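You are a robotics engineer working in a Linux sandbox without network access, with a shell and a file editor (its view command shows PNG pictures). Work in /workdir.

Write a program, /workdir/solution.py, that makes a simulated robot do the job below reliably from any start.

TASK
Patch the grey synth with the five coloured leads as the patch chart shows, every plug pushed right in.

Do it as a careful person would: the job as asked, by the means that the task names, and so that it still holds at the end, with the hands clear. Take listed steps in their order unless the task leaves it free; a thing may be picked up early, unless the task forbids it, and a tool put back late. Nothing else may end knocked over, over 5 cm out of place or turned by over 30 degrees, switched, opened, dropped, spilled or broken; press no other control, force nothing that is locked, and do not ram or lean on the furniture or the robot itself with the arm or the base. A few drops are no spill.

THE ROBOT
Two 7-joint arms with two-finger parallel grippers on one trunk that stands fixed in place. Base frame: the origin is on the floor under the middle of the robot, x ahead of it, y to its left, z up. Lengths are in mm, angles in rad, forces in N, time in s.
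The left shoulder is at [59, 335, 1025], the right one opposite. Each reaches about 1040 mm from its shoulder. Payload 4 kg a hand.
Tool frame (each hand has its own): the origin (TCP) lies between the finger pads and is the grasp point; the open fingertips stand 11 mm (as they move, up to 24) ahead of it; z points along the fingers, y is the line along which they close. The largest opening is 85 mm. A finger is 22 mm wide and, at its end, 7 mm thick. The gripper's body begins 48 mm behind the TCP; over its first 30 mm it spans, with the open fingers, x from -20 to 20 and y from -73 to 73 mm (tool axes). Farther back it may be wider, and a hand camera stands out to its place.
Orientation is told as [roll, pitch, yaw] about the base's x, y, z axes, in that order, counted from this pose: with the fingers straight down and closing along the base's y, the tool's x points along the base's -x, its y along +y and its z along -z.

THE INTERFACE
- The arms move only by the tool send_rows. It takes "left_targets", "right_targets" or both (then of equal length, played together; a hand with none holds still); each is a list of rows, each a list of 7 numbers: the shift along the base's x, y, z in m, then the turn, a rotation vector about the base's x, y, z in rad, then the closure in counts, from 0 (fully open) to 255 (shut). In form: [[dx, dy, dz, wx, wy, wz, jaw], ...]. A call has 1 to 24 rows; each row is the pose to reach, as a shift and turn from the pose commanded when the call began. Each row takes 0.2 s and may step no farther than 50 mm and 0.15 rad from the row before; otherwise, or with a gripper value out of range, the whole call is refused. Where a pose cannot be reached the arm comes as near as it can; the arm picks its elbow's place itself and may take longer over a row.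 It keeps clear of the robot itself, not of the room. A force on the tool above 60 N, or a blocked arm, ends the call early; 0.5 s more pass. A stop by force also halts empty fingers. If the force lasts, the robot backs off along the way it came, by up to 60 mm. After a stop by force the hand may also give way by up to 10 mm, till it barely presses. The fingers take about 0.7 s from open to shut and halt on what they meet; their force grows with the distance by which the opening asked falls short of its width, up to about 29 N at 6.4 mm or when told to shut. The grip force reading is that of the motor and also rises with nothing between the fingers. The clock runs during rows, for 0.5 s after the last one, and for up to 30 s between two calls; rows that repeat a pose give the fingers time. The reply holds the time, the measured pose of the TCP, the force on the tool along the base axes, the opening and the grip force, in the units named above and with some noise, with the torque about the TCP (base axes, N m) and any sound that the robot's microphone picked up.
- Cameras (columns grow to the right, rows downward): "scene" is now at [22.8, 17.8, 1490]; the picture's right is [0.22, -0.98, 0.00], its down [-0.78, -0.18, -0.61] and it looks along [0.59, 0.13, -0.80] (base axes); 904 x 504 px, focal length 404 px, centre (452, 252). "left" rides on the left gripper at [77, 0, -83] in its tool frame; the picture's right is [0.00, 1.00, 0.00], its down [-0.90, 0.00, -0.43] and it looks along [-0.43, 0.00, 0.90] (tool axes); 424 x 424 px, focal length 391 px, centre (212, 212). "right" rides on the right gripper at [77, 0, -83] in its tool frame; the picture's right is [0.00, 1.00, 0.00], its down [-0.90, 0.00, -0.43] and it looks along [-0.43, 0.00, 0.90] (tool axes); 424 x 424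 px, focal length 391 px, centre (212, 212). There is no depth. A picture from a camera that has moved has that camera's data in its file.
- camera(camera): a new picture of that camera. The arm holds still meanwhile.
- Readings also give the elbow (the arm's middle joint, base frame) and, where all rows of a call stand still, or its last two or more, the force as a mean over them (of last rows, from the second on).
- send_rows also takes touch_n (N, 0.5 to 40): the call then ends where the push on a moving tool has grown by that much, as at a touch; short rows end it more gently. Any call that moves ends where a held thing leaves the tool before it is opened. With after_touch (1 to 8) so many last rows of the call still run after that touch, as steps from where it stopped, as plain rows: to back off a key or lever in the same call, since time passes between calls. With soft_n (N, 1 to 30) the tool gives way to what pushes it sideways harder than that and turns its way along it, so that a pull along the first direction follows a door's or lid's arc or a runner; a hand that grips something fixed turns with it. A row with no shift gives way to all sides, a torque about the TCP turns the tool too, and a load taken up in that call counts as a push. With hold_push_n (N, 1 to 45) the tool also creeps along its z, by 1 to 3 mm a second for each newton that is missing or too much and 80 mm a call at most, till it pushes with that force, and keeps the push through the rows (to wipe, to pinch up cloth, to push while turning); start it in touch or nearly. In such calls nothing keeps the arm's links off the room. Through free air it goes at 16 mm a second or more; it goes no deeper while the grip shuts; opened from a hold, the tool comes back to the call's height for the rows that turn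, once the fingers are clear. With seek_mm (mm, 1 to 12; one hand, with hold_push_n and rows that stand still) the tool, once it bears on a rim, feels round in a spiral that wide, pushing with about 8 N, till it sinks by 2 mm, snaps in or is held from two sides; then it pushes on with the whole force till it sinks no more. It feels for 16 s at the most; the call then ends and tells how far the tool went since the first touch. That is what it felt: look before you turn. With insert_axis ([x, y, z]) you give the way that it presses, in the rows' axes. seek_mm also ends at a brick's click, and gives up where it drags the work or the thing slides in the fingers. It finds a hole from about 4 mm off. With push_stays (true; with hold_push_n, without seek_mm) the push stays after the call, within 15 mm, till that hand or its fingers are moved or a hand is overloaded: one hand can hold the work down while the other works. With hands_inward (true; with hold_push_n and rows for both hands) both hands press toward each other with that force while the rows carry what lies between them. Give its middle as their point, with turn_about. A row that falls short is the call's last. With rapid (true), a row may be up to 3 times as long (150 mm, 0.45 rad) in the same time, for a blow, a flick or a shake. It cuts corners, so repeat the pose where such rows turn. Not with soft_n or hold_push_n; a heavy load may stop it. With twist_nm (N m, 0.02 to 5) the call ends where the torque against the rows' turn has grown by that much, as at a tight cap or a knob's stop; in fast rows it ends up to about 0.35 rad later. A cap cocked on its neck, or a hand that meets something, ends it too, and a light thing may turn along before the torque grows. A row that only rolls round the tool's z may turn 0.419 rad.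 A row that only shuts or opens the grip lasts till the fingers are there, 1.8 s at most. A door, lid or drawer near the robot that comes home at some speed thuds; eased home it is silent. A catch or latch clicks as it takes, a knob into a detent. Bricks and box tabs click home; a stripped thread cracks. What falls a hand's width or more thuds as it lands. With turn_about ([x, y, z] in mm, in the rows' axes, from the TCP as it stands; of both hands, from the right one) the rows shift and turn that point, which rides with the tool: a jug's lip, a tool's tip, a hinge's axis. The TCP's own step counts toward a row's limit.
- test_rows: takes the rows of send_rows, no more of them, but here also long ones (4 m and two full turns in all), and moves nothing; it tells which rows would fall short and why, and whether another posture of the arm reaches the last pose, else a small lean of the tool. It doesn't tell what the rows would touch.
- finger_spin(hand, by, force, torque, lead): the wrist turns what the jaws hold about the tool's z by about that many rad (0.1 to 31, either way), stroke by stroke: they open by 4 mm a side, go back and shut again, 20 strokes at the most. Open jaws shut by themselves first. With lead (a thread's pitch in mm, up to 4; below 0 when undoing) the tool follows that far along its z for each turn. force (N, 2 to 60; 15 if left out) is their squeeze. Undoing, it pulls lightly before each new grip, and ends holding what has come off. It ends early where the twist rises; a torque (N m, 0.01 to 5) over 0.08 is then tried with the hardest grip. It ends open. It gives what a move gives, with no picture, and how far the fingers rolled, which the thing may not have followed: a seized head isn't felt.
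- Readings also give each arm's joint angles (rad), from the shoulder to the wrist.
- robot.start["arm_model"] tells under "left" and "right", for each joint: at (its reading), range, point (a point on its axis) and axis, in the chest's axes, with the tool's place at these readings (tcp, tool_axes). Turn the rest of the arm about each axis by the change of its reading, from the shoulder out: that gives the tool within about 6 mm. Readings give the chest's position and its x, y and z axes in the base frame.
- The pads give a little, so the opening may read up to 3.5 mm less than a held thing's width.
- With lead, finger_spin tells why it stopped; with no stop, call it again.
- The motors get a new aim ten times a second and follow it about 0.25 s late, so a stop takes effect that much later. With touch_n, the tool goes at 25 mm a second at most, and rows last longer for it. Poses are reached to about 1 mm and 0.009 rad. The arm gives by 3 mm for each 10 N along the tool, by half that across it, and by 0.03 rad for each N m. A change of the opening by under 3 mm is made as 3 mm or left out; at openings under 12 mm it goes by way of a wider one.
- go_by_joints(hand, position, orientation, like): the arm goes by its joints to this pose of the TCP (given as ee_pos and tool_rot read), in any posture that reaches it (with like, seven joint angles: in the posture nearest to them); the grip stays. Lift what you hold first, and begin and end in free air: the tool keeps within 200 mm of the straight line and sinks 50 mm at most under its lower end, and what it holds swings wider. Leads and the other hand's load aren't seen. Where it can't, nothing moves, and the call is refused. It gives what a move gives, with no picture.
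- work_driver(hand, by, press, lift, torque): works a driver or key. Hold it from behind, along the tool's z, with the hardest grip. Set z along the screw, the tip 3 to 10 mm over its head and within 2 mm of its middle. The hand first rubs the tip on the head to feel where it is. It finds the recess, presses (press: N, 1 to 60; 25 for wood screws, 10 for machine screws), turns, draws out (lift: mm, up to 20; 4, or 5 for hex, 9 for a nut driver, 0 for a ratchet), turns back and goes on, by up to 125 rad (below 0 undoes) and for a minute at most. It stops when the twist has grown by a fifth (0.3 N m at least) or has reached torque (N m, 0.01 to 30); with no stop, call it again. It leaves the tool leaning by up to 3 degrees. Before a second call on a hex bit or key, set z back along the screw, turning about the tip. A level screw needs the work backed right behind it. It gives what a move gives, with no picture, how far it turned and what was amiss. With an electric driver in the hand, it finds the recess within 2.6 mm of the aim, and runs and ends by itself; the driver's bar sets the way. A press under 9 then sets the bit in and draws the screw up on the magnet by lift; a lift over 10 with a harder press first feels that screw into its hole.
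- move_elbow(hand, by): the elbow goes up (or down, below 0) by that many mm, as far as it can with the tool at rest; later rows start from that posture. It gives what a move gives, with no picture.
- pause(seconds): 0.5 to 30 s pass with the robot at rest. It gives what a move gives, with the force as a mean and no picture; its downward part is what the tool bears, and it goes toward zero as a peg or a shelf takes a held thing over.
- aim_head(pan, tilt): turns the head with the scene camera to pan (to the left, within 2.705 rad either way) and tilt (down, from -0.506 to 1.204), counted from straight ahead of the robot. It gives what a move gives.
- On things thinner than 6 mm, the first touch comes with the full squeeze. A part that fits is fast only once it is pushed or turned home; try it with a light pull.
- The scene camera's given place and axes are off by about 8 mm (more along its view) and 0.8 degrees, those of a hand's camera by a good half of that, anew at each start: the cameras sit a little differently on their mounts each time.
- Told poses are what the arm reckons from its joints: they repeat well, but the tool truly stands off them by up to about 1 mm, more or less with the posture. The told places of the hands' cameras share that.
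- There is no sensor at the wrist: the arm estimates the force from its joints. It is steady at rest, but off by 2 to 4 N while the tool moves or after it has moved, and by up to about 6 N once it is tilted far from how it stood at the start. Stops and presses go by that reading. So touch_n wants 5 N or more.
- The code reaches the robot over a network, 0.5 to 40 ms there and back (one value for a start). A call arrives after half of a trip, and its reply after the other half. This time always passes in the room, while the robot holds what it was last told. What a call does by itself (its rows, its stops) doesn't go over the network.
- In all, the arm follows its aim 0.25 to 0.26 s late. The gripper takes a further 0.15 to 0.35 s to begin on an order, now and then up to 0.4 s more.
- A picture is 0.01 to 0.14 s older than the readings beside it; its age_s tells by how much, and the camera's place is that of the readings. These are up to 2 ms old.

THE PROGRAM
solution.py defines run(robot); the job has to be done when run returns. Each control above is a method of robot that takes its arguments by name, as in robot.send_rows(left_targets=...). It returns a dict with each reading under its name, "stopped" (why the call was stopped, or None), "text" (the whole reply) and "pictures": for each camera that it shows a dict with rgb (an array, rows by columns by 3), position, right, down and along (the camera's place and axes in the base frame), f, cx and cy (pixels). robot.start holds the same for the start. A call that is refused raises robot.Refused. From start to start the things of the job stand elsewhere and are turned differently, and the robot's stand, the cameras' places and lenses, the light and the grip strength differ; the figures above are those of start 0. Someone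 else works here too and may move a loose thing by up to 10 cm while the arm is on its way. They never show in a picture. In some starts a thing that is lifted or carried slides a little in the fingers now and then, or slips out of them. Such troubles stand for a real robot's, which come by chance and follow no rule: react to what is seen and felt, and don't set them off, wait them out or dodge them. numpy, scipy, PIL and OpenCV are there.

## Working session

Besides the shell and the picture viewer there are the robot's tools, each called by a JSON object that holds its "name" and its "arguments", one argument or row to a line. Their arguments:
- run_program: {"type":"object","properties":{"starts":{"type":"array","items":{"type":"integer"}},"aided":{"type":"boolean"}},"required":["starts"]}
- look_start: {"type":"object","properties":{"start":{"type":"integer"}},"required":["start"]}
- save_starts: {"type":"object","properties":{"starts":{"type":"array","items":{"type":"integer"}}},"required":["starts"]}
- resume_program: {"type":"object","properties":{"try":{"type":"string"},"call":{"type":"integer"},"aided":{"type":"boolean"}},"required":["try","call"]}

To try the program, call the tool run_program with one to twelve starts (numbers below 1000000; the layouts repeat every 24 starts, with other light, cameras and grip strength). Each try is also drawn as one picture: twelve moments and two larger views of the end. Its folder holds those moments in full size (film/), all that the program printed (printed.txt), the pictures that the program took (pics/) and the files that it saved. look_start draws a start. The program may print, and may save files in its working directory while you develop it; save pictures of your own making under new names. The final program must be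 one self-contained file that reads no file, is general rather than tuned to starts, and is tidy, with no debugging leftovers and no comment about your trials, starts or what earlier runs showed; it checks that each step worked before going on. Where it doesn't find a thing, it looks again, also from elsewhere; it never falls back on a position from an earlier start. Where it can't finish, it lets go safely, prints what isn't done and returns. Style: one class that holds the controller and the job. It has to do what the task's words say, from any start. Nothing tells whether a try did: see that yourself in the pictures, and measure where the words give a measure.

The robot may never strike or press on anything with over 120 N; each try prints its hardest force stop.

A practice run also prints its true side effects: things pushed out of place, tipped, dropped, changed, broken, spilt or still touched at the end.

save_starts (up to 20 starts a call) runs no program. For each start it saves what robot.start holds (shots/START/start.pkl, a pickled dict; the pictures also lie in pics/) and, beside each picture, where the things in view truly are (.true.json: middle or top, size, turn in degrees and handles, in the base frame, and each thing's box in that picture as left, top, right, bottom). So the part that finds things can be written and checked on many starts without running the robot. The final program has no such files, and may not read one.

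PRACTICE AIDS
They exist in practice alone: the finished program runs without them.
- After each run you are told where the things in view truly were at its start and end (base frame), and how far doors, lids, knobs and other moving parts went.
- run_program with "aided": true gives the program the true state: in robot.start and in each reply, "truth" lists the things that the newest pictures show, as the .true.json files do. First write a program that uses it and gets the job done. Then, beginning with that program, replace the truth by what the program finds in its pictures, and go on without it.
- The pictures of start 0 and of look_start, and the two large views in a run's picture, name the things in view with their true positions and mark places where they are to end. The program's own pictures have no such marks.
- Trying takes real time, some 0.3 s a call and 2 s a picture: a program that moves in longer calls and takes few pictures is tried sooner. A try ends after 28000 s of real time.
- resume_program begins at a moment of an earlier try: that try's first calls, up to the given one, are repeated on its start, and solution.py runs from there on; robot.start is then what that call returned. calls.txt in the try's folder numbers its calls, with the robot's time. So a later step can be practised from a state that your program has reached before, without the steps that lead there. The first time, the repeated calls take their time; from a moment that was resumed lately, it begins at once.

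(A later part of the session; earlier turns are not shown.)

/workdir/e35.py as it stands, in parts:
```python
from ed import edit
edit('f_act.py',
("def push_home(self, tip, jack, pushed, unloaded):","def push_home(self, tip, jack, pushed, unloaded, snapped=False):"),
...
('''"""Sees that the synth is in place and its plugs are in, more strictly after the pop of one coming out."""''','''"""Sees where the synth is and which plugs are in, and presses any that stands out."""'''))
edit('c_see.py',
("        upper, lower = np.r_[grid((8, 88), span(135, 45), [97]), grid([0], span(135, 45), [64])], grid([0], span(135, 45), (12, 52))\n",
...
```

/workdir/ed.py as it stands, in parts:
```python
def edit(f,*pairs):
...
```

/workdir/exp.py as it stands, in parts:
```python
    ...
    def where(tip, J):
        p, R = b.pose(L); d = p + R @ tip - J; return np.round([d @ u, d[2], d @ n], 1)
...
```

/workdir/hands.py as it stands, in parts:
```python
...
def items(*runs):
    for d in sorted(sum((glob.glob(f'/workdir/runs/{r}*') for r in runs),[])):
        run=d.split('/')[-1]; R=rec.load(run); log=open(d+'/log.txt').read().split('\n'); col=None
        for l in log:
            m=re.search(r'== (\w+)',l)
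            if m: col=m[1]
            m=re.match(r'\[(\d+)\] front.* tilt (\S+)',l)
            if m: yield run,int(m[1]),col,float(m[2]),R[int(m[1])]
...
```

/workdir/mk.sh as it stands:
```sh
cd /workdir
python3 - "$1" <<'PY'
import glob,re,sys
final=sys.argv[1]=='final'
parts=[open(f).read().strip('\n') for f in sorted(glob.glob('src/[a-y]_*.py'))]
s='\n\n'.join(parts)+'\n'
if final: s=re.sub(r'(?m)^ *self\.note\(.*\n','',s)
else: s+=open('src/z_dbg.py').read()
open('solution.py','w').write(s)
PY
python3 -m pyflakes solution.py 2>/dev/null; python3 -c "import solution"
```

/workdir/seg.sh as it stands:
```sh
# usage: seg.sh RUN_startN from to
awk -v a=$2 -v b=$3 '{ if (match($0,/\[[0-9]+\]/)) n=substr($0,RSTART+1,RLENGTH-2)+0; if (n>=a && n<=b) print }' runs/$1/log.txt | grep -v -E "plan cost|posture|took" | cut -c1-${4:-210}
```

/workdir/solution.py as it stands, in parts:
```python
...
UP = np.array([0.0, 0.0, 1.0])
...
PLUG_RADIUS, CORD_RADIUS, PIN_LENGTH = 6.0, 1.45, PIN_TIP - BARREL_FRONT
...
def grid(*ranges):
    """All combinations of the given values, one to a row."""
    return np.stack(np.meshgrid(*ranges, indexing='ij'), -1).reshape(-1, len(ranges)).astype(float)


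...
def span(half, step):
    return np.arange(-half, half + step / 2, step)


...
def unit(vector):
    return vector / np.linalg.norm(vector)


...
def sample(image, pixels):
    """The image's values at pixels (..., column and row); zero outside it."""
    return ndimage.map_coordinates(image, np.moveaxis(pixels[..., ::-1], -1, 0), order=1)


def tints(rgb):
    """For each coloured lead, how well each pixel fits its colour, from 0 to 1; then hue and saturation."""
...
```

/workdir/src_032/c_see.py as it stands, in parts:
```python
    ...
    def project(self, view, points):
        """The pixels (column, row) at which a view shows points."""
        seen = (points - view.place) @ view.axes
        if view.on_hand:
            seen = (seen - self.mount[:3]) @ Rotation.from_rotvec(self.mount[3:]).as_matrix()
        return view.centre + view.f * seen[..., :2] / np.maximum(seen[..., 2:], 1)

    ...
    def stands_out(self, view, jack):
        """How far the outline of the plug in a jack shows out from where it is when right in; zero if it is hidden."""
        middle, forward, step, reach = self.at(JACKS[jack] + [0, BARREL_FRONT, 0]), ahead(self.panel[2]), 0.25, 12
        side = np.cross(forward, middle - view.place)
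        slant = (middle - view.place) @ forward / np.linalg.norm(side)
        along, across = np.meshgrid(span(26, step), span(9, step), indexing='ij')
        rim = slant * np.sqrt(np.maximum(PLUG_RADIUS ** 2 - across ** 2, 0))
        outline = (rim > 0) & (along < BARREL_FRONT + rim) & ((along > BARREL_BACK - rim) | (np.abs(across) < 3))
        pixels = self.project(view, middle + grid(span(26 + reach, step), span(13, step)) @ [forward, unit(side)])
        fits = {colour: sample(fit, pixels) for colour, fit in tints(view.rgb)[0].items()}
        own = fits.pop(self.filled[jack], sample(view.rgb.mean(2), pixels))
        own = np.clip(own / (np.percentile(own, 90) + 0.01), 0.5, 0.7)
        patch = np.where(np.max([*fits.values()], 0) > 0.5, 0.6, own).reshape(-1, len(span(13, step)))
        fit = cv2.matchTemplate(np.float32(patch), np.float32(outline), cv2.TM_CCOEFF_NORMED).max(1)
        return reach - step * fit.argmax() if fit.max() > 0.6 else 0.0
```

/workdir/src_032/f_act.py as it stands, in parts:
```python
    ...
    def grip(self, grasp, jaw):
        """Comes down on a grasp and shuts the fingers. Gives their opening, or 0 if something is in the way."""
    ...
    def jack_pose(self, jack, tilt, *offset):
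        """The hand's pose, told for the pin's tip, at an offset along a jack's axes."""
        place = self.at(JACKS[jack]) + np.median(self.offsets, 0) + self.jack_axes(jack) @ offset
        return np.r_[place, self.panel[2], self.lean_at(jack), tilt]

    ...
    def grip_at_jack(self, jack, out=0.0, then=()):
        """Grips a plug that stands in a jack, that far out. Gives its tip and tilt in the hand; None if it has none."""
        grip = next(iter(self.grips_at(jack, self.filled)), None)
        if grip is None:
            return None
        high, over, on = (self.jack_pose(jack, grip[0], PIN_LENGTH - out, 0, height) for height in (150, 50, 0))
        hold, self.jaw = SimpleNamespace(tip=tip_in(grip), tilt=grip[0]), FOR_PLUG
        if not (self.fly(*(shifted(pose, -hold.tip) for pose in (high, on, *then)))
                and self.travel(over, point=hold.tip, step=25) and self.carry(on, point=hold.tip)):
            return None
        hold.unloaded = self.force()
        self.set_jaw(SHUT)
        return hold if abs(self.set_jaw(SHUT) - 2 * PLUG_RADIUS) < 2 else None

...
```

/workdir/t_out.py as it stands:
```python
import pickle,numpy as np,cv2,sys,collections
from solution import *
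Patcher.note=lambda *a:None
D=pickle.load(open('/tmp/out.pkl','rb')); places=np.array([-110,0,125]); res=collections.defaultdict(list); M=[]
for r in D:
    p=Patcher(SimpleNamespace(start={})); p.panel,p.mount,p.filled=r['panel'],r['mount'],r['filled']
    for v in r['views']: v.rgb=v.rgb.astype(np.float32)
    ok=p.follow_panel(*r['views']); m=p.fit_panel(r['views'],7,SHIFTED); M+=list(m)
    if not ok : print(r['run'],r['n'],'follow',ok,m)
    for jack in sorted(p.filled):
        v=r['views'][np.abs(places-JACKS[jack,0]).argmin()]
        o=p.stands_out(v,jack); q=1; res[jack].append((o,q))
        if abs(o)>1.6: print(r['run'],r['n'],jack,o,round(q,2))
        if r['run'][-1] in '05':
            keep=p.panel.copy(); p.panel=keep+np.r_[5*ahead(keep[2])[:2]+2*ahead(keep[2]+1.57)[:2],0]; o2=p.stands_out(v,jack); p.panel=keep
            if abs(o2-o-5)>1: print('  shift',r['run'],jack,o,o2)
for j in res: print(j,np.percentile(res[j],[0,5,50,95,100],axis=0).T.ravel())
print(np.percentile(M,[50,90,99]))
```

```bash
cd /workdir && sh seg.sh 032_start150001 420 445 200; grep -h inspect runs/032_start*/log.txt | cut -c1-130; sh seg.sh 032_start150101 325 362 160; sh seg.sh 032_start1072 105 200 170 | grep -v -E "push|pull"
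```

```text
[420]  push 19.5 [14.32 -1.27 -0.97] [-7.5  1.3 -0.4] 
[431]    follow [-0.3  -0.05  0.53] [0.35 0.33 0.28 0.67 0.44 0.2 ]
[431] inspect b3:-0.5 b11:0.5 g10:0.2 g5:-0.5 y7:-0.5 y4:-0.2 r9:0.0 r0:-0.8 w13:1.8 w6:0.2
   [432] elbow [278.3, 149.9, 1337.0] [278.3, 149.9, 1337.0] [0.1 0.  0.1] 
   [434] elbow [330.8, 61.1, 1200.0] [318.1, 52.0, 1206.1] [0.9 0.3 1. ] 
[434]    NOT ARRIVED [ 624.29 -103.15  915.62   -0.16    0.52    0.26] [616.   -91.3  905.8   -0.16   0.46   0.33] [ 0.84  1.13 -0.18  0.58 -2.42 -1.53  2.39] [318.1, 52.0, 1206.1]
[442]    follow [ 0.27 -0.05 -0.11] [0.34 0.22 0.21 0.51 0.24 0.37]
[442] inspect b3:-0.5 b11:0.2 g10:0.2 g5:-0.5 y7:-0.2 y4:-0.2 r9:-0.2 r0:-0.5 w13:1.8 w6:0.2
   [444] JOINTS OFF [-0.05 -0.03 -0.01  1.65 -0.    1.52  0.04] [ 0.16 -0.01  0.16  0.01  0.   -0.   -0.  ]
[445] end 934.0 real 871 elbow -123 10
[514] inspect w13:0.2 w6:0.0 g10:0.0 g5:-0.2 b11:-0.2 b3:-0.5 y7:0.2 y4:-0.2 r9:0.0 r0:-0.2
[431] inspect b3:-0.5 b11:0.5 g10:0.2 g5:-0.5 y7:-0.5 y4:-0.2 r9:0.0 r0:-0.8 w13:1.8 w6:0.2
[442] inspect b3:-0.5 b11:0.2 g10:0.2 g5:-0.5 y7:-0.2 y4:-0.2 r9:-0.2 r0:-0.5 w13:1.8 w6:0.2
[413] inspect b3:-0.5 b11:-0.2 g10:-0.2 g5:-0.2 w13:-0.2 w6:0.2 y7:-0.2 y4:-0.8 r9:-0.2 r0:-0.2
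[430] inspect b3:-0.5 b11:0.0 g10:0.0 g5:-0.2 w13:1.5 w6:0.0 y4:-0.5 y7:-0.2 r9:-0.2 r0:-0.2
[431] inspect b3:-0.5 b11:-0.8 g10:-0.5 g5:-0.5 y4:-0.8 y7:-0.2 r9:-0.5 r0:-0.5 w13:0.0 w6:-0.2
[401] inspect w13:0.8 w6:0.0 g5:-0.8 g10:-0.2 b11:0.0 b3:-0.5 y4:-0.2 y7:-0.2 r9:-0.2 r0:-0.5
[461] inspect b3:-0.2 b11:0.2 g10:0.2 g5:-0.5 w13:0.8 w6:0.0 y7:-0.2 y4:-0.2 r9:-0.2 r0:-0.5
[450] inspect b3:-0.5 b11:0.0 g10:0.0 g5:-0.2 y7:-0.5 y4:-0.8 w13:0.5 w6:-0.2 r9:0.0 r0:-0.2
[440] inspect b3:-0.5 b11:-0.2 g10:0.0 g5:-0.5 y4:-0.5 y7:-0.5 r9:-0.2 r0:-0.5 w13:0.5 w6:0.0
[432] inspect b3:-0.5 b11:0.0 g10:0.0 g5:-0.8 y7:-0.5 y4:-0.5 r9:-0.2 r0:-0.5 w13:0.5 w6:0.0
[394] inspect b3:-0.5 b11:0.0 g10:0.0 g5:-0.2 w13:0.2 w6:0.2 y7:-0.2 y4:-0.5 r9:-0.5 r0:-0.2
[434] inspect b3:-0.5 b11:0.0 g10:0.0 g5:-0.5 y7:-0.5 y4:-0.5 r9:-0.2 r0:-0.5 w13:0.5 w6:0.0
[326] down [-0.93  0.    0.36  0.   -0.   -0.  ] [ 0.4 -0.8  1.3]
[328] shut 11.7
[335]    follow [ 0.04 -0.04 -0.02] [0.07 0.05 0.06 0.1 ]
[341]  probe 0.0 0.0 0.26 [-1.68 -0.57  0.11] [-17.4   4.4   5.3] roll -0.52
[346]  probe 0.0 2.0 0.26 [-1.6  -0.14  2.15] [-15.9   5.6   4.7] roll -0.52
[351]  probe 0.0 -2.0 0.26 [ 3.24 -1.08 -3.01] [-6.6  1.8  0.1] roll -0.52
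[352]  push 12.0 [ 5.65 -0.74 -3.1 ] [-11.3   2.5   0.9] 
[353]  push 12.0 [ 7.86 -0.7  -2.3 ] [-6.2  2.9  0.4] 
[354]  push 16.0 [ 7.96 -0.72 -2.29] [-13.8   4.8   3. ] 
[355]  push 16.0 [12.5  -0.92 -1.25] [-6.7  3.8  1.8] SNAP
[356]  push 19.5 [12.48 -1.01 -1.28] [-11.2   5.5   2.6] 
[105] loose R(-67, 77, -31) R(-104, 55, -31) Y(201, -12, 31) Y(237, -34, 30) G(-191, -48, -21) G(-230, -63, -21) B(219, 86, 32) B(255, 63, 32)
[105] == green lay
[108] pinch at (-219, 30, -19) (-210, 5, -19) 0.0
[112] down [ 0.04 -0.71  0.66 -0.    0.    0.  ] [1.1 0.2 1.9]
[115] tow 2.3 [-210.    5.] [-210.    5.] [-214.   15.] [30. 90.]
[127]    MISPREDICTED [ 0.31  0.05  0.33  2.16 -0.06  0.42  0.06] [-0.08  0.06 -0.08  2.15  0.01  0.41 -0.01]
[128] loose R(-99, 55, -26) R(-67, 77, -30) Y(200, -13, 30) Y(236, -34, 31) G(7, 41, 20) G(-152, 33, 41) B(219, 85, 32) B(255, 63, 32)
[128] == green 10 (7, 41, 20) room 61 landing [203. 105. 360.]
[130] close [((7, 42, 19), 0.99, 58), ((-152, 33, 41), 0.96, 41)] 1
[135] down [ 0.03 -0.21  0.46  0.    0.    0.01] [-0.8 -0.4  1.6]
[137] shut 12.2
[145]    follow [-0.4  -0.05 -0.02] [0.27 0.19 0.12 0.26 0.13 0.05 0.05 0.19 0.32]
[151]  probe 0.0 0.0 0.26 [ 4.81 -0.74 -0.11] [-3.3  0.2  1. ] roll 0.0
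[165]    MISPREDICTED [ 0.15  0.05  0.16  2.16 -0.03  0.42  0.04] [-0.23  0.07 -0.24  2.15  0.07  0.41 -0.06]
[166] loose R(-66, 77, -24) R(-100, 55, -28) Y(201, -13, 30) Y(237, -34, 30) G(125, 162, -99) B(219, 85, 32) B(255, 63, 32)
[166] == green again 10 [144. 105. 360.]
   [175]  ['heard: pop']
[187]    follow [0.56 0.66 0.03] [0.42 0.2  0.1  0.4  0.31 0.13 0.09 0.26 0.37]
[193]  probe 0.0 0.0 0.26 [3.86 0.09 1.46] [-5.4  0.2  0.7] roll 0.0
```

```bash
cd /workdir && cat > e36.py <<'EOF'
from ed import edit
edit('c_see.py',
(("        pixels = self.project(view, middle + grid(span(26 + reach","        fit = cv2.matchTemplate(np.float32(patch)"),
'''        places = grid(span(26 + reach, step), span(13, step)).reshape(-1, len(span(13, step)), 2)
        pixels = self.project(view, middle + places @ [forward, unit(side)])
        fits = {colour: sample(fit, pixels) for colour, fit in tints(view.rgb)[0].items()}
        light = np.log(sample(view.rgb.mean(2), pixels) + 5)
        own = fits.pop(self.filled[jack], (light - np.percentile(light, 35, 1, keepdims=True)) / WW)
        patch = np.where(np.max([*fits.values()], 0) > 0.5, 0.6, np.clip(own, 0.5, 0.7))
'''))
edit('f_act.py',
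("        high, over, on = (self.jack_pose(jack, grip[0], PIN_LENGTH - out, 0, height) for height in (150, 50, 0))\n",
 "        over, on = (self.jack_pose(jack, grip[0], PIN_LENGTH - out, 0, height) for height in (50, 0))\n        high = over + np.r_[90 * UP, 0, 0, 0]\n"))
EOF
PYTHONPATH=/workdir python3 e36.py; for w in 0.3 0.45 0.6; do sh mk.sh >/dev/null; sed -i "s/ \/ WW)/ \/ $w)/" solution.py; echo "== $w"; python3 t_out.py | grep -E "^(6|13|4|10|5|11) |shift" | cut -c1-50; done
```

```text
== 0.3
== 0.45
== 0.6Traceback (most recent call last):
  File "/workdir/t_out.py", line 8, in <module>
    ok=p.follow_panel(*r['views']); m=p.fit_panel(r['views'],7,SHIFTED); M+=list(m)
  File "/workdir/solution.py", line 575, in follow_panel
    self.note('', setattr(self, 'p0', self.panel), quiet=True)
    ~~~~~~~~~^^^^^^^^^^^^^^^^^^^^^^^^^^^^^^^^^^^^^^^^^^^^^^^^^
TypeError: <lambda>() got an unexpected keyword argument 'quiet'
Traceback (most recent call last):
  File "/workdir/t_out.py", line 8, in <module>
    ok=p.follow_panel(*r['views']); m=p.fit_panel(r['views'],7,SHIFTED); M+=list(m)
  File "/workdir/solution.py", line 575, in follow_panel
    self.note('', setattr(self, 'p0', self.panel), quiet=True)
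    ~~~~~~~~~^^^^^^^^^^^^^^^^^^^^^^^^^^^^^^^^^^^^^^^^^^^^^^^^^
TypeError: <lambda>() got an unexpected keyword argument 'quiet'
Traceback (most recent call last):
  File "/workdir/t_out.py", line 8, in <module>
    ok=p.follow_panel(*r['views']); m=p.fit_panel(r['views'],7,SHIFTED); M+=list(m)
  File "/workdir/solution.py", line 575, in follow_panel
    self.note('', setattr(self, 'p0', self.panel), quiet=True)
    ~~~~~~~~~^^^^^^^^^^^^^^^^^^^^^^^^^^^^^^^^^^^^^^^^^^^^^^^^^
TypeError: <lambda>() got an unexpected keyword argument 'quiet'
```

```bash
cd /workdir && sed -i 's/lambda \*a:None/lambda *a,**k:None/' t_out.py; for w in 0.3 0.45 0.6; do sh mk.sh >/dev/null; sed -i "s/ \/ WW)/ \/ $w)/" solution.py; echo "== $w"; python3 t_out.py | grep -E "^(6|13|4|10|5|11) |shift" | cut -c1-50; done
```

```text
== 0.3
4 [-1.25 -0.79 -0.5   0.    0.    1.    1.    1.  
5 [-0.75 -0.75 -0.25  0.    0.25  1.    1.    1.  
6 [-1.   -0.75 -0.25  0.25  0.75  1.    1.    1.  
10 [-1.   -0.5   0.    0.25  1.5   1.    1.    1. 
11 [-1.5 -0.5  0.   0.5  0.5  1.   1.   1.   1.   
13 [-1.   -0.39  0.25  1.    1.25  1.    1.    1. 
== 0.45
4 [-1.25 -0.79 -0.5   0.    0.    1.    1.    1.  
5 [-0.75 -0.75 -0.25  0.    0.25  1.    1.    1.  
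6 [-0.75 -0.66 -0.25  0.41  1.    1.    1.    1.  
10 [-1.   -0.5   0.    0.25  1.5   1.    1.    1. 
11 [-1.5 -0.5  0.   0.5  0.5  1.   1.   1.   1.   
13 [-0.75 -0.25  0.5   2.25  3.    1.    1.    1. 
== 0.6
4 [-1.25 -0.79 -0.5   0.    0.    1.    1.    1.  
5 [-0.75 -0.75 -0.25  0.    0.25  1.    1.    1.  
6 [-0.75 -0.5   0.    0.5   1.    1.    1.    1.  
10 [-1.   -0.5   0.    0.25  1.5   1.    1.    1. 
11 [-1.5 -0.5  0.   0.5  0.5  1.   1.   1.   1.   
13 [-0.5  -0.14  1.    3.14  4.25  1.    1.    1. 
```

```bash
cd /workdir && sed -i 's| / WW)| / 0.25)|' src/c_see.py && sh mk.sh && python3 t_out.py | grep -E "^(6|13) |shift" | cut -c1-50; cat > t_moved.py <<'EOF'
import glob,re,numpy as np
for d in sorted(glob.glob('runs/02[0-9]_start*')+glob.glob('runs/03[2-9]_start*')):
    try: L=open(d+'/log.txt').read().splitlines()
    except Exception: continue
    prev=None; act=''
    for l in L:
        m=re.match(r'\[(\d+)\] loose (.*)',l)
        if '==' in l: act=l.split('==')[1].split()[:2]
        if re.search(r'\] close .* 0$',l): print(d,'CLOSE FAIL',act,l[:110])
        if m:
            cur={}
            for c,u,dd,a in re.findall(r'(\w)\((-?\d+), (-?\d+), (-?\d+)\)',m[2]): cur.setdefault(c,[]).append((int(u),int(dd)))
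            if prev:
                for c in cur:
                    if c in prev and len(cur[c])==2 and len(prev[c])==2 and c!=act[0][0].upper():
                        D=np.linalg.norm(np.array(cur[c])[:,None]-np.array(prev[c])[None],axis=2); mv=min(min(D[0,0],D[1,1]),min(D[0,1],D[1,0])) if 0 else min((D[0,0],D[1,1]),(D[0,1],D[1,0]),key=sum)
                        if min(mv)>25: print(d,m[1],'moved',c,prev[c],cur[c],'during',act)
            prev=cur
EOF
python3 t_moved.py | cut -c1-200 | tail -40
```

```text
6 [-1.   -0.75 -0.25  0.25  0.75  1.    1.    1.  
13 [-1.   -0.5   0.    0.75  1.    1.    1.    1. 
runs/021_start31 CLOSE FAIL ['white', '6'] [279] close [((-151, 101, -75), 1.0, 38), ((-100, 131, -76), 0.97, 12)] 0
runs/023_start25 CLOSE FAIL ['white', '13'] [289] close [((-16, 78, -21), 1.0, 9), ((18, 107, 160), 0.64, 3)] 0
runs/023_start25 CLOSE FAIL ['white', '13'] [297] close [((-16, 78, -20), 1.0, 9), ((18, 107, 160), 0.63, 3)] 0
runs/023_start32 CLOSE FAIL ['yellow', '7'] [185] close [((158, 72, 36), 0.96, 15), ((157, 100, 84), 0.93, 11)] 0
runs/023_start32 261 moved W [(196, 116), (217, 125)] [(119, 247), (140, 242)] during ['yellow', 'lay']
runs/024_start52 CLOSE FAIL ['white', '13'] [332] close [((-8, 170, -10), 1.0, 10), ((34, 177, -10), 0.99, 14)] 0
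runs/025_start58 CLOSE FAIL ['yellow', '4'] [238] close [((207, 213, -14), 0.98, 46), ((52, 231, 43), 0.76, 64)] 0
runs/025_start61 CLOSE FAIL ['white', '13'] [317] close [((-91, 244, 45), 1.0, 81), ((33, 173, -3), 0.99, 10)] 0
runs/025_start61 CLOSE FAIL ['white', '13'] [329] close [((-92, 244, 45), 1.0, 78), ((33, 173, -2), 1.0, 10)] 0
runs/025_start68 64 moved R [(-58, 58), (-98, 69)] [(49, 199), (46, 184)] during ['white', '13']
runs/029_start1028 71 moved R [(-57, 58), (-98, 69)] [(53, 198), (53, 180)] during ['white', '13']
runs/032_start150001 CLOSE FAIL ['white', '13'] [321] close [((-16, 78, -21), 1.0, 6), ((18, 109, 160), 0.63, 2)] 0
runs/032_start150201 CLOSE FAIL ['white', '13'] [349] close [((-156, 163, -84), 1.0, 39), ((-229, 65, -43), 1.0, 98)] 0
```

{"name": "run_program", "arguments": {
  "starts": [150251,150276,150301,150326,150351,150376,150401,150426,150451,150476,150501,150526]
}}

```text
start 150251: the program ran to its end; ended at 910 s after 424 calls; force stops 0; side effects: none; picture: runs/033_start150251/film.png
truly, at the start (base frame, mm): green patch lead middle [415.0, 434.0, 733.0]; green plug middle [508.0, 421.0, 736.0], turned -110.0 degrees; green plug middle [493.0, 382.0, 736.0], turned -110.0 degrees; red patch lead middle [567.0, 458.0, 733.0]; red plug middle [661.0, 448.0, 736.0], turned -109.0 degrees; red plug middle [647.0, 408.0, 736.0], turned -109.0 degrees; white patch lead middle [430.0, 222.0, 733.0]; white plug middle [521.0, 245.0, 736.0], turned -89.0 degrees; white plug middle [522.0, 203.0, 736.0], turned -89.0 degrees; yellow patch lead middle [405.0, 116.0, 733.0]; yellow plug middle [497.0, 139.0, 736.0], turned -89.0 degrees; yellow plug middle [498.0, 97.0, 736.0], turned -89.0 degrees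; blue patch lead middle [466.0, -39.0, 733.0]; blue plug middle [544.0, 14.0, 736.0], turned -69.0 degrees; blue plug middle [559.0, -25.0, 736.0], turned -69.0 degrees; model head middle [461.0, -156.0, 740.0], turned -60.0 degrees
truly, at the end (base frame, mm): green patch lead middle [520.0, 158.0, 765.0]; green plug middle [611.0, 179.0, 767.0], turned -99.0 degrees; green plug middle [602.0, 122.0, 802.0], turned -99.0 degrees; red patch lead middle [539.0, 277.0, 765.0]; red plug middle [631.0, 310.0, 802.0], turned -99.0 degrees; red plug middle [617.0, 216.0, 767.0], turned -99.0 degrees; white patch lead middle [510.0, 86.0, 773.0]; white plug middle [594.0, 66.0, 767.0], turned -99.0 degrees; white plug middle [597.0, 85.0, 802.0], turned 81.0 degrees; yellow patch lead middle [535.0, 230.0, 766.0]; yellow plug middle [628.0, 291.0, 767.0], turned -99.0 degrees; yellow plug middle [608.0, 160.0, 802.0], turned -99.0 degrees; blue patch lead middle [528.0, 193.0, 779.0]; blue plug middle [605.0, 141.0, 767.0], turned -99.0 degrees; blue plug middle [614.0, 197.0, 802.0], turned 81.0 degrees; model hip block middle [465.0, -260.0, 742.0], turned -78.0 degrees
filled 10 time 910.4 attempts 11

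start 150276: the program ran to its end; ended at 919 s after 427 calls; force stops 0; side effects: none; picture: runs/033_start150276/film.png
truly, at the start (base frame, mm): green patch lead middle [566.0, 462.0, 733.0]; green plug middle [654.0, 492.0, 736.0], turned -83.0 degrees; green plug middle [659.0, 451.0, 736.0], turned -83.0 degrees; red patch lead middle [466.0, 386.0, 733.0]; red plug middle [557.0, 408.0, 736.0], turned -90.0 degrees; red plug middle [557.0, 366.0, 736.0], turned -90.0 degrees; white patch lead middle [512.0, 323.0, 733.0]; white plug middle [605.0, 335.0, 736.0], turned -95.0 degrees; white plug middle [601.0, 293.0, 736.0], turned -95.0 degrees; yellow patch lead middle [506.0, 222.0, 733.0]; yellow plug middle [599.0, 231.0, 736.0], turned -97.0 degrees; yellow plug middle [594.0, 189.0, 736.0], turned -97.0 degrees; blue patch lead middle [499.0, 44.0, 733.0]; blue plug middle [593.0, 51.0, 736.0], turned -100.0 degrees; blue plug middle [586.0, 9.0, 736.0], turned -99.0 degrees; model head middle [461.0, -155.0, 740.0], turned -60.0 degrees
truly, at the end (base frame, mm): green patch lead middle [560.0, 209.0, 783.0]; green plug middle [644.0, 180.0, 802.0], turned 86.0 degrees; green plug middle [648.0, 237.0, 767.0], turned -94.0 degrees; red patch lead middle [571.0, 334.0, 789.0]; red plug middle [651.0, 275.0, 767.0], turned -94.0 degrees; red plug middle [658.0, 369.0, 802.0], turned 86.0 degrees; white patch lead middle [555.0, 136.0, 774.0]; white plug middle [640.0, 123.0, 767.0], turned -94.0 degrees; white plug middle [642.0, 142.0, 802.0], turned 86.0 degrees; yellow patch lead middle [569.0, 288.0, 765.0]; yellow plug middle [657.0, 350.0, 767.0], turned -94.0 degrees; yellow plug middle [647.0, 218.0, 802.0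], turned -94.0 degrees; blue patch lead middle [563.0, 240.0, 762.0]; blue plug middle [650.0, 256.0, 802.0], turned -94.0 degrees; blue plug middle [646.0, 199.0, 767.0], turned -94.0 degrees; model hip block middle [465.0, -260.0, 742.0], turned -78.0 degrees
filled 10 time 918.8 attempts 11

start 150301: the program ran to its end; ended at 967 s after 454 calls; force stops 0; side effects: none; picture: runs/033_start150301/film.png
truly, at the start (base frame, mm): green patch lead middle [591.0, 367.0, 733.0]; green plug middle [676.0, 406.0, 736.0], turned -78.0 degrees; green plug middle [685.0, 365.0, 736.0], turned -78.0 degrees; red patch lead middle [525.0, 209.0, 733.0]; red plug middle [601.0, 263.0, 736.0], turned -68.0 degrees; red plug middle [617.0, 224.0, 736.0], turned -68.0 degrees; white patch lead middle [484.0, 88.0, 734.0]; white plug middle [553.0, 151.0, 736.0], turned -58.0 degrees; white plug middle [573.0, 115.0, 736.0], turned -63.0 degrees; yellow patch lead middle [538.0, 50.0, 733.0]; yellow plug middle [632.0, 55.0, 736.0], turned -100.0 degrees; yellow plug middle [625.0, 13.0, 736.0], turned -100.0 degrees; blue patch lead middle [612.0, -125.0, 733.0]; blue plug middle [705.0, -136.0, 736.0], turned -110.0 degrees; blue plug middle [691.0, -175.0, 736.0], turned -110.0 degrees; model head middle [511.0, -255.0, 740.0], turned -60.0 degrees
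truly, at the end (base frame, mm): green patch lead middle [607.0, 108.0, 770.0]; green plug middle [686.0, 67.0, 802.0], turned 79.0 degrees; green plug middle [696.0, 123.0, 767.0], turned -100.0 degrees; red patch lead middle [631.0, 228.0, 789.0]; red plug middle [703.0, 160.0, 767.0], turned -101.0 degrees; red plug middle [721.0, 254.0, 802.0], turned 79.0 degrees; white patch lead middle [594.0, 41.0, 763.0]; white plug middle [679.0, 30.0, 802.0], turned -101.0 degrees; white plug middle [676.0, 11.0, 767.0], turned -100.0 degrees; yellow patch lead middle [622.0, 181.0, 767.0]; yellow plug middle [717.0, 235.0, 767.0], turned -100.0 degrees; yellow plug middle [693.0, 104.0, 802.0], turned -101.0 degrees; blue patch lead middle [609.0, 127.0, 765.0]; blue plug middle [700.0, 142.0, 802.0], turned -101.0 degrees; blue plug middle [689.0, 86.0, 767.0], turned -101.0 degrees; model hip block middle [515.0, -360.0, 742.0], turned -78.0 degrees
filled 10 time 967.0 attempts 13

start 150326: the program ran to its end; ended at 866 s after 414 calls; force stops 0; side effects: none; picture: runs/033_start150326/film.png
truly, at the start (base frame, mm): green patch lead middle [573.0, 322.0, 733.0]; green plug middle [665.0, 340.0, 736.0], turned -92.0 degrees; green plug middle [663.0, 298.0, 736.0], turned -92.0 degrees; red patch lead middle [474.0, 236.0, 733.0]; red plug middle [568.0, 235.0, 736.0], turned -104.0 degrees; red plug middle [558.0, 194.0, 736.0], turned -104.0 degrees; white patch lead middle [470.0, 102.0, 733.0]; white plug middle [561.0, 125.0, 736.0], turned -89.0 degrees; white plug middle [562.0, 83.0, 736.0], turned -89.0 degrees; yellow patch lead middle [524.0, 32.0, 733.0]; yellow plug middle [618.0, 39.0, 736.0], turned -99.0 degrees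; yellow plug middle [612.0, -2.0, 736.0], turned -99.0 degrees; blue patch lead middle [448.0, -52.0, 733.0]; blue plug middle [536.0, -17.0, 736.0], turned -82.0 degrees; blue plug middle [542.0, -59.0, 736.0], turned -82.0 degrees; model head middle [511.0, -256.0, 740.0], turned -60.0 degrees
truly, at the end (base frame, mm): green patch lead middle [564.0, 76.0, 764.0]; green plug middle [651.0, 107.0, 767.0], turned -90.0 degrees; green plug middle [651.0, 50.0, 802.0], turned -90.0 degrees; red patch lead middle [566.0, 197.0, 788.0]; red plug middle [650.0, 145.0, 767.0], turned -90.0 degrees; red plug middle [650.0, 240.0, 802.0], turned 90.0 degrees; white patch lead middle [565.0, 7.0, 764.0]; white plug middle [651.0, 12.0, 802.0], turned -89.0 degrees; white plug middle [651.0, -7.0, 767.0], turned -90.0 degrees; yellow patch lead middle [566.0, 150.0, 784.0]; yellow plug middle [650.0, 88.0, 802.0], turned 90.0 degrees; yellow plug middle [650.0, 221.0, 767.0], turned -90.0 degrees; blue patch lead middle [562.0, 98.0, 769.0]; blue plug middle [651.0, 69.0, 767.0], turned 90.0 degrees; blue plug middle [650.0, 126.0, 802.0], turned -90.0 degrees; model hip block middle [515.0, -360.0, 742.0], turned -78.0 degrees
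filled 10 time 865.8 attempts 11

start 150351: the program ran to its end; ended at 897 s after 437 calls; force stops 0; side effects: none; picture: runs/033_start150351/film.png
truly, at the start (base frame, mm): green patch lead middle [435.0, 286.0, 733.0]; green plug middle [520.0, 324.0, 736.0], turned -79.0 degrees; green plug middle [528.0, 283.0, 736.0], turned -79.0 degrees; red patch lead middle [545.0, 263.0, 735.0]; red plug middle [638.0, 260.0, 736.0], turned -105.0 degrees; red plug middle [627.0, 219.0, 736.0], turned -105.0 degrees; white patch lead middle [533.0, 183.0, 733.0]; white plug middle [621.0, 151.0, 736.0], turned -122.0 degrees; white plug middle [599.0, 116.0, 736.0], turned -122.0 degrees; yellow patch lead middle [492.0, 60.0, 733.0]; yellow plug middle [585.0, 42.0, 736.0], turned -114.0 degrees; yellow plug middle [568.0, 4.0, 736.0], turned -114.0 degrees; blue patch lead middle [620.0, -36.0, 733.0]; blue plug middle [714.0, -48.0, 736.0], turned -115.0 degrees; blue plug middle [696.0, -86.0, 736.0], turned -115.0 degrees; model head middle [511.0, -255.0, 740.0], turned -60.0 degrees
truly, at the end (base frame, mm): green patch lead middle [604.0, 107.0, 763.0]; green plug middle [688.0, 142.0, 767.0], turned -85.0 degrees; green plug middle [692.0, 85.0, 802.0], turned -85.0 degrees; red patch lead middle [599.0, 227.0, 788.0]; red plug middle [684.0, 180.0, 767.0], turned -86.0 degrees; red plug middle [677.0, 274.0, 802.0], turned 95.0 degrees; white patch lead middle [609.0, 37.0, 764.0]; white plug middle [695.0, 47.0, 802.0], turned -85.0 degrees; white plug middle [697.0, 28.0, 767.0], turned -85.0 degrees; yellow patch lead middle [601.0, 177.0, 785.0]; yellow plug middle [689.0, 123.0, 802.0], turned 95.0 degrees;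 yellow plug middle [678.0, 255.0, 767.0], turned -85.0 degrees; blue patch lead middle [601.0, 127.0, 769.0]; blue plug middle [691.0, 104.0, 767.0], turned 95.0 degrees; blue plug middle [686.0, 161.0, 802.0], turned -85.0 degrees; model hip block middle [515.0, -360.0, 742.0], turned -78.0 degrees
filled 10 time 896.5 attempts 12

start 150376: the program ran to its end; ended at 1152 s after 551 calls; force stops 0; side effects: none; picture: runs/033_start150376/film.png
truly, at the start (base frame, mm): green patch lead middle [573.0, 386.0, 733.0]; green plug middle [666.0, 375.0, 736.0], turned -109.0 degrees; green plug middle [652.0, 335.0, 736.0], turned -109.0 degrees; red patch lead middle [462.0, 271.0, 733.0]; red plug middle [553.0, 245.0, 736.0], turned -119.0 degrees; red plug middle [532.0, 209.0, 736.0], turned -119.0 degrees; white patch lead middle [438.0, 120.0, 733.0]; white plug middle [530.0, 136.0, 736.0], turned -93.0 degrees; white plug middle [529.0, 94.0, 736.0], turned -93.0 degrees; yellow patch lead middle [561.0, -124.0, 733.0]; yellow plug middle [627.0, -57.0, 736.0], turned -58.0 degrees; yellow plug middle [650.0, -93.0, 736.0], turned -58.0 degrees; blue patch lead middle [467.0, -146.0, 733.0]; blue plug middle [531.0, -78.0, 736.0], turned -56.0 degrees; blue plug middle [554.0, -113.0, 736.0], turned -57.0 degrees; patch synth middle [659.0, 145.0, 780.0], turned -89.0 degrees
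truly, at the end (base frame, mm): green patch lead middle [513.0, 97.0, 762.0]; green plug middle [598.0, 133.0, 767.0], turned -89.0 degrees; green plug middle [600.0, 76.0, 802.0], turned -88.0 degrees; red patch lead middle [555.0, 239.0, 772.0]; red plug middle [595.0, 266.0, 802.0], turned 91.0 degrees; red plug middle [597.0, 171.0, 767.0], turned 91.0 degrees; white patch lead middle [514.0, 32.0, 764.0]; white plug middle [601.0, 39.0, 802.0], turned -89.0 degrees; white plug middle [601.0, 19.0, 767.0], turned -88.0 degrees; yellow patch lead middle [512.0, 183.0, 792.0]; yellow plug middle [595.0, 247.0, 767.0], turned -88.0 degrees; yellow plug middle [598.0, 114.0, 802.0], turned -89.0 degrees; blue patch lead middle [513.0, 120.0, 771.0]; blue plug middle [599.0, 96.0, 767.0], turned -89.0 degrees; blue plug middle [598.0, 152.0, 802.0], turned -88.0 degrees; model hip block middle [465.0, -360.0, 742.0], turned -78.0 degrees
filled 10 time 1152.4 attempts 14

start 150401: the program ran to its end; ended at 873 s after 413 calls; force stops 0; side effects: none; picture: runs/033_start150401/film.png
truly, at the start (base frame, mm): green patch lead middle [504.0, 467.0, 733.0]; green plug middle [597.0, 471.0, 736.0], turned -100.0 degrees; green plug middle [590.0, 429.0, 736.0], turned -100.0 degrees; red patch lead middle [486.0, 385.0, 733.0]; red plug middle [574.0, 352.0, 736.0], turned -124.0 degrees; red plug middle [550.0, 317.0, 736.0], turned -124.0 degrees; white patch lead middle [469.0, 188.0, 733.0]; white plug middle [544.0, 246.0, 736.0], turned -66.0 degrees; white plug middle [560.0, 207.0, 736.0], turned -66.0 degrees; yellow patch lead middle [520.0, 173.0, 733.0]; yellow plug middle [613.0, 159.0, 736.0], turned -111.0 degrees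; yellow plug middle [597.0, 121.0, 736.0], turned -112.0 degrees; blue patch lead middle [533.0, 14.0, 733.0]; blue plug middle [613.0, 64.0, 736.0], turned -72.0 degrees; blue plug middle [626.0, 24.0, 736.0], turned -71.0 degrees; model head middle [511.0, -156.0, 740.0], turned -60.0 degrees
truly, at the end (base frame, mm): green patch lead middle [608.0, 176.0, 783.0]; green plug middle [691.0, 142.0, 802.0], turned 82.0 degrees; green plug middle [698.0, 198.0, 767.0], turned -98.0 degrees; red patch lead middle [628.0, 299.0, 790.0]; red plug middle [703.0, 236.0, 767.0], turned -98.0 degrees; red plug middle [716.0, 330.0, 802.0], turned 82.0 degrees; white patch lead middle [599.0, 101.0, 776.0]; white plug middle [683.0, 85.0, 767.0], turned -98.0 degrees; white plug middle [686.0, 104.0, 802.0], turned 82.0 degrees; yellow patch lead middle [623.0, 256.0, 766.0]; yellow plug middle [713.0, 311.0, 767.0], turned -98.0 degrees; yellow plug middle [696.0, 179.0, 802.0], turned -98.0 degrees; blue patch lead middle [613.0, 207.0, 761.0]; blue plug middle [701.0, 217.0, 802.0], turned -98.0 degrees; blue plug middle [693.0, 161.0, 767.0], turned -98.0 degrees; model hip block middle [515.0, -260.0, 742.0], turned -78.0 degrees
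filled 10 time 873.0 attempts 10

start 150426: the program ran to its end; ended at 876 s after 425 calls; force stops 0; side effects: none; picture: runs/033_start150426/film.png
truly, at the start (base frame, mm): green patch lead middle [612.0, 479.0, 733.0]; green plug middle [706.0, 477.0, 736.0], turned -104.0 degrees; green plug middle [696.0, 436.0, 736.0], turned -104.0 degrees; red patch lead middle [464.0, 318.0, 733.0]; red plug middle [557.0, 327.0, 736.0], turned -98.0 degrees; red plug middle [552.0, 285.0, 736.0], turned -98.0 degrees; white patch lead middle [456.0, 226.0, 733.0]; white plug middle [548.0, 246.0, 736.0], turned -90.0 degrees; white plug middle [548.0, 204.0, 736.0], turned -90.0 degrees; yellow patch lead middle [457.0, 108.0, 733.0]; yellow plug middle [547.0, 137.0, 736.0], turned -85.0 degrees; yellow plug middle [550.0, 95.0, 736.0], turned -85.0 degrees; blue patch lead middle [534.0, -31.0, 733.0]; blue plug middle [626.0, -13.0, 736.0], turned -92.0 degrees; blue plug middle [624.0, -55.0, 736.0], turned -92.0 degrees; model head middle [511.0, -155.0, 740.0], turned -60.0 degrees
truly, at the end (base frame, mm): green patch lead middle [588.0, 107.0, 783.0]; green plug middle [678.0, 101.0, 802.0], turned 101.0 degrees; green plug middle [667.0, 157.0, 767.0], turned -79.0 degrees; red patch lead middle [566.0, 225.0, 765.0]; red plug middle [641.0, 287.0, 802.0], turned -79.0 degrees; red plug middle [659.0, 194.0, 767.0], turned -79.0 degrees; white patch lead middle [601.0, 43.0, 764.0]; white plug middle [685.0, 63.0, 802.0], turned -79.0 degrees; white plug middle [689.0, 45.0, 767.0], turned -79.0 degrees; yellow patch lead middle [577.0, 184.0, 764.0]; yellow plug middle [644.0, 268.0, 767.0], turned -79.0 degrees;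 yellow plug middle [670.0, 138.0, 802.0], turned -79.0 degrees; blue patch lead middle [584.0, 137.0, 760.0]; blue plug middle [663.0, 175.0, 802.0], turned -79.0 degrees; blue plug middle [674.0, 119.0, 767.0], turned -79.0 degrees; model hip block middle [515.0, -260.0, 742.0], turned -78.0 degrees
filled 10 time 876.1 attempts 12

start 150451: the program ran to its end; ended at 900 s after 424 calls; force stops 0; side effects: none; picture: runs/033_start150451/film.png
truly, at the start (base frame, mm): green patch lead middle [516.0, 381.0, 733.0]; green plug middle [605.0, 353.0, 736.0], turned -120.0 degrees; green plug middle [584.0, 317.0, 736.0], turned -120.0 degrees; red patch lead middle [429.0, 256.0, 733.0]; red plug middle [522.0, 243.0, 736.0], turned -111.0 degrees; red plug middle [507.0, 204.0, 736.0], turned -111.0 degrees; white patch lead middle [450.0, 86.0, 733.0]; white plug middle [536.0, 125.0, 736.0], turned -78.0 degrees; white plug middle [544.0, 84.0, 736.0], turned -78.0 degrees; yellow patch lead middle [454.0, 8.0, 733.0]; yellow plug middle [542.0, 40.0, 736.0], turned -83.0 degrees; yellow plug middle [547.0, -2.0, 736.0], turned -83.0 degrees; blue patch lead middle [568.0, -125.0, 733.0]; blue plug middle [662.0, -127.0, 736.0], turned -104.0 degrees; blue plug middle [651.0, -168.0, 736.0], turned -104.0 degrees; patch synth middle [650.0, 102.0, 780.0], turned -92.0 degrees
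truly, at the end (base frame, mm): green patch lead middle [505.0, 83.0, 777.0]; green plug middle [586.0, 38.0, 802.0], turned 88.0 degrees; green plug middle [588.0, 94.0, 767.0], turned -92.0 degrees; red patch lead middle [507.0, 188.0, 788.0]; red plug middle [590.0, 132.0, 767.0], turned -92.0 degrees; red plug middle [593.0, 227.0, 802.0], turned 88.0 degrees; white patch lead middle [499.0, -1.0, 764.0]; white plug middle [585.0, 0.0, 802.0], turned -92.0 degrees; white plug middle [584.0, -20.0, 767.0], turned -92.0 degrees; yellow patch lead middle [505.0, 137.0, 773.0]; yellow plug middle [592.0, 208.0, 767.0], turned -92.0 degrees; yellow plug middle [588.0, 76.0, 802.0], turned -92.0 degrees; blue patch lead middle [502.0, 94.0, 765.0]; blue plug middle [587.0, 57.0, 767.0], turned 88.0 degrees; blue plug middle [589.0, 113.0, 802.0], turned -92.0 degrees; model hip block middle [465.0, -360.0, 742.0], turned -78.0 degrees
filled 10 time 900.4 attempts 11

start 150476: the program ran to its end; ended at 940 s after 442 calls; force stops 0; side effects: none; picture: runs/033_start150476/film.png
truly, at the start (base frame, mm): green patch lead middle [514.0, 380.0, 733.0]; green plug middle [607.0, 371.0, 736.0], turned -108.0 degrees; green plug middle [594.0, 331.0, 736.0], turned -108.0 degrees; red patch lead middle [558.0, 203.0, 734.0]; red plug middle [639.0, 252.0, 736.0], turned -72.0 degrees; red plug middle [651.0, 211.0, 736.0], turned -70.0 degrees; white patch lead middle [569.0, 195.0, 735.0]; white plug middle [658.0, 160.0, 736.0], turned -121.0 degrees; white plug middle [629.0, 126.0, 736.0], turned -127.0 degrees; yellow patch lead middle [468.0, -17.0, 733.0]; yellow plug middle [527.0, 56.0, 736.0], turned -52.0 degrees; yellow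 plug middle [553.0, 23.0, 736.0], turned -52.0 degrees; blue patch lead middle [566.0, -62.0, 733.0]; blue plug middle [648.0, -15.0, 736.0], turned -74.0 degrees; blue plug middle [660.0, -56.0, 736.0], turned -74.0 degrees; model head middle [511.0, -256.0, 740.0], turned -60.0 degrees
truly, at the end (base frame, mm): green patch lead middle [611.0, 114.0, 769.0]; green plug middle [700.0, 89.0, 802.0], turned -88.0 degrees; green plug middle [699.0, 146.0, 767.0], turned 92.0 degrees; red patch lead middle [613.0, 236.0, 781.0]; red plug middle [698.0, 184.0, 767.0], turned 92.0 degrees; red plug middle [695.0, 279.0, 802.0], turned -90.0 degrees; white patch lead middle [628.0, 35.0, 822.0]; white plug middle [702.0, 32.0, 767.0], turned -88.0 degrees; white plug middle [701.0, 51.0, 802.0], turned -88.0 degrees; yellow patch lead middle [614.0, 187.0, 766.0]; yellow plug middle [695.0, 260.0, 767.0], turned -88.0 degrees; yellow plug middle [699.0, 127.0, 802.0], turned -88.0 degrees; blue patch lead middle [613.0, 136.0, 764.0]; blue plug middle [698.0, 165.0, 802.0], turned -88.0 degrees; blue plug middle [700.0, 108.0, 767.0], turned -88.0 degrees; model hip block middle [515.0, -360.0, 742.0], turned -78.0 degrees
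filled 10 time 939.7 attempts 12

start 150501: the program ran to its end; ended at 911 s after 432 calls; force stops 0; side effects: none; picture: runs/033_start150501/film.png
truly, at the start (base frame, mm): green patch lead middle [472.0, 360.0, 733.0]; green plug middle [565.0, 360.0, 736.0], turned -103.0 degrees; green plug middle [556.0, 319.0, 736.0], turned -103.0 degrees; red patch lead middle [466.0, 253.0, 733.0]; red plug middle [557.0, 278.0, 736.0], turned -88.0 degrees; red plug middle [558.0, 236.0, 736.0], turned -88.0 degrees; white patch lead middle [494.0, 136.0, 733.0]; white plug middle [578.0, 177.0, 736.0], turned -76.0 degrees; white plug middle [588.0, 136.0, 736.0], turned -76.0 degrees; yellow patch lead middle [510.0, 70.0, 734.0]; yellow plug middle [603.0, 100.0, 736.0], turned -84.0 degrees; yellow plug middle [601.0, 54.0, 736.0], turned -84.0 degrees; blue patch lead middle [507.0, 25.0, 734.0]; blue plug middle [600.0, 11.0, 736.0], turned -109.0 degrees; blue plug middle [587.0, -24.0, 736.0], turned -111.0 degrees; model head middle [511.0, -206.0, 740.0], turned -60.0 degrees
truly, at the end (base frame, mm): green patch lead middle [595.0, 203.0, 768.0]; green plug middle [668.0, 147.0, 802.0], turned -110.0 degrees; green plug middle [687.0, 201.0, 767.0], turned 70.0 degrees; red patch lead middle [645.0, 316.0, 775.0]; red plug middle [733.0, 326.0, 802.0], turned -110.0 degrees; white patch lead middle [572.0, 137.0, 764.0]; white plug middle [655.0, 112.0, 802.0], turned -110.0 degrees; white plug middle [648.0, 94.0, 767.0], turned -110.0 degrees; yellow patch lead middle [624.0, 271.0, 767.0]; yellow plug middle [726.0, 308.0, 767.0], turned -110.0 degrees; yellow plug middle [681.0, 183.0, 802.0], turned -110.0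 degrees; blue patch lead middle [604.0, 225.0, 763.0]; blue plug middle [694.0, 219.0, 802.0], turned -110.0 degrees; blue plug middle [674.0, 165.0, 767.0], turned -110.0 degrees; model hip block middle [515.0, -310.0, 742.0], turned -78.0 degrees; model head middle [511.0, -206.0, 740.0], turned -60.0 degrees
filled 10 time 911.1 attempts 11

start 150526: the program ran to its end; ended at 848 s after 407 calls; force stops 0; side effects: none; picture: runs/033_start150526/film.png
truly, at the start (base frame, mm): green patch lead middle [582.0, 416.0, 733.0]; green plug middle [675.0, 402.0, 736.0], turned -111.0 degrees; green plug middle [660.0, 363.0, 736.0], turned -111.0 degrees; red patch lead middle [590.0, 291.0, 733.0]; red plug middle [679.0, 322.0, 736.0], turned -84.0 degrees; red plug middle [684.0, 280.0, 736.0], turned -84.0 degrees; white patch lead middle [560.0, 131.0, 733.0]; white plug middle [648.0, 163.0, 736.0], turned -83.0 degrees; white plug middle [653.0, 121.0, 736.0], turned -83.0 degrees; yellow patch lead middle [485.0, 82.0, 733.0]; yellow plug middle [575.0, 55.0, 736.0], turned -120.0 degrees; yellow plug middle [554.0, 18.0, 736.0], turned -120.0 degrees; blue patch lead middle [459.0, -16.0, 733.0]; blue plug middle [547.0, -50.0, 736.0], turned -124.0 degrees; blue plug middle [524.0, -85.0, 736.0], turned -124.0 degrees; model head middle [511.0, -256.0, 740.0], turned -60.0 degrees
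truly, at the end (base frame, mm): green patch lead middle [609.0, 36.0, 784.0]; green plug middle [695.0, 12.0, 802.0], turned 90.0 degrees; green plug middle [695.0, 69.0, 767.0], turned -90.0 degrees; red patch lead middle [608.0, 156.0, 773.0]; red plug middle [696.0, 202.0, 802.0], turned -90.0 degrees; red plug middle [695.0, 107.0, 767.0], turned -91.0 degrees; white patch lead middle [608.0, -37.0, 774.0]; white plug middle [694.0, -45.0, 767.0], turned -90.0 degrees; white plug middle [695.0, -26.0, 802.0], turned 90.0 degrees; yellow patch lead middle [611.0, 119.0, 775.0]; yellow plug middle [695.0, 50.0, 802.0], turned -90.0 degrees; yellow plug middle [696.0, 183.0, 767.0], turned 90.0 degrees; blue patch lead middle [607.0, 58.0, 769.0]; blue plug middle [695.0, 31.0, 767.0], turned 90.0 degrees; blue plug middle [695.0, 88.0, 802.0], turned -90.0 degrees; model hip block middle [515.0, -360.0, 742.0], turned -78.0 degrees
filled 10 time 848.4 attempts 11
```

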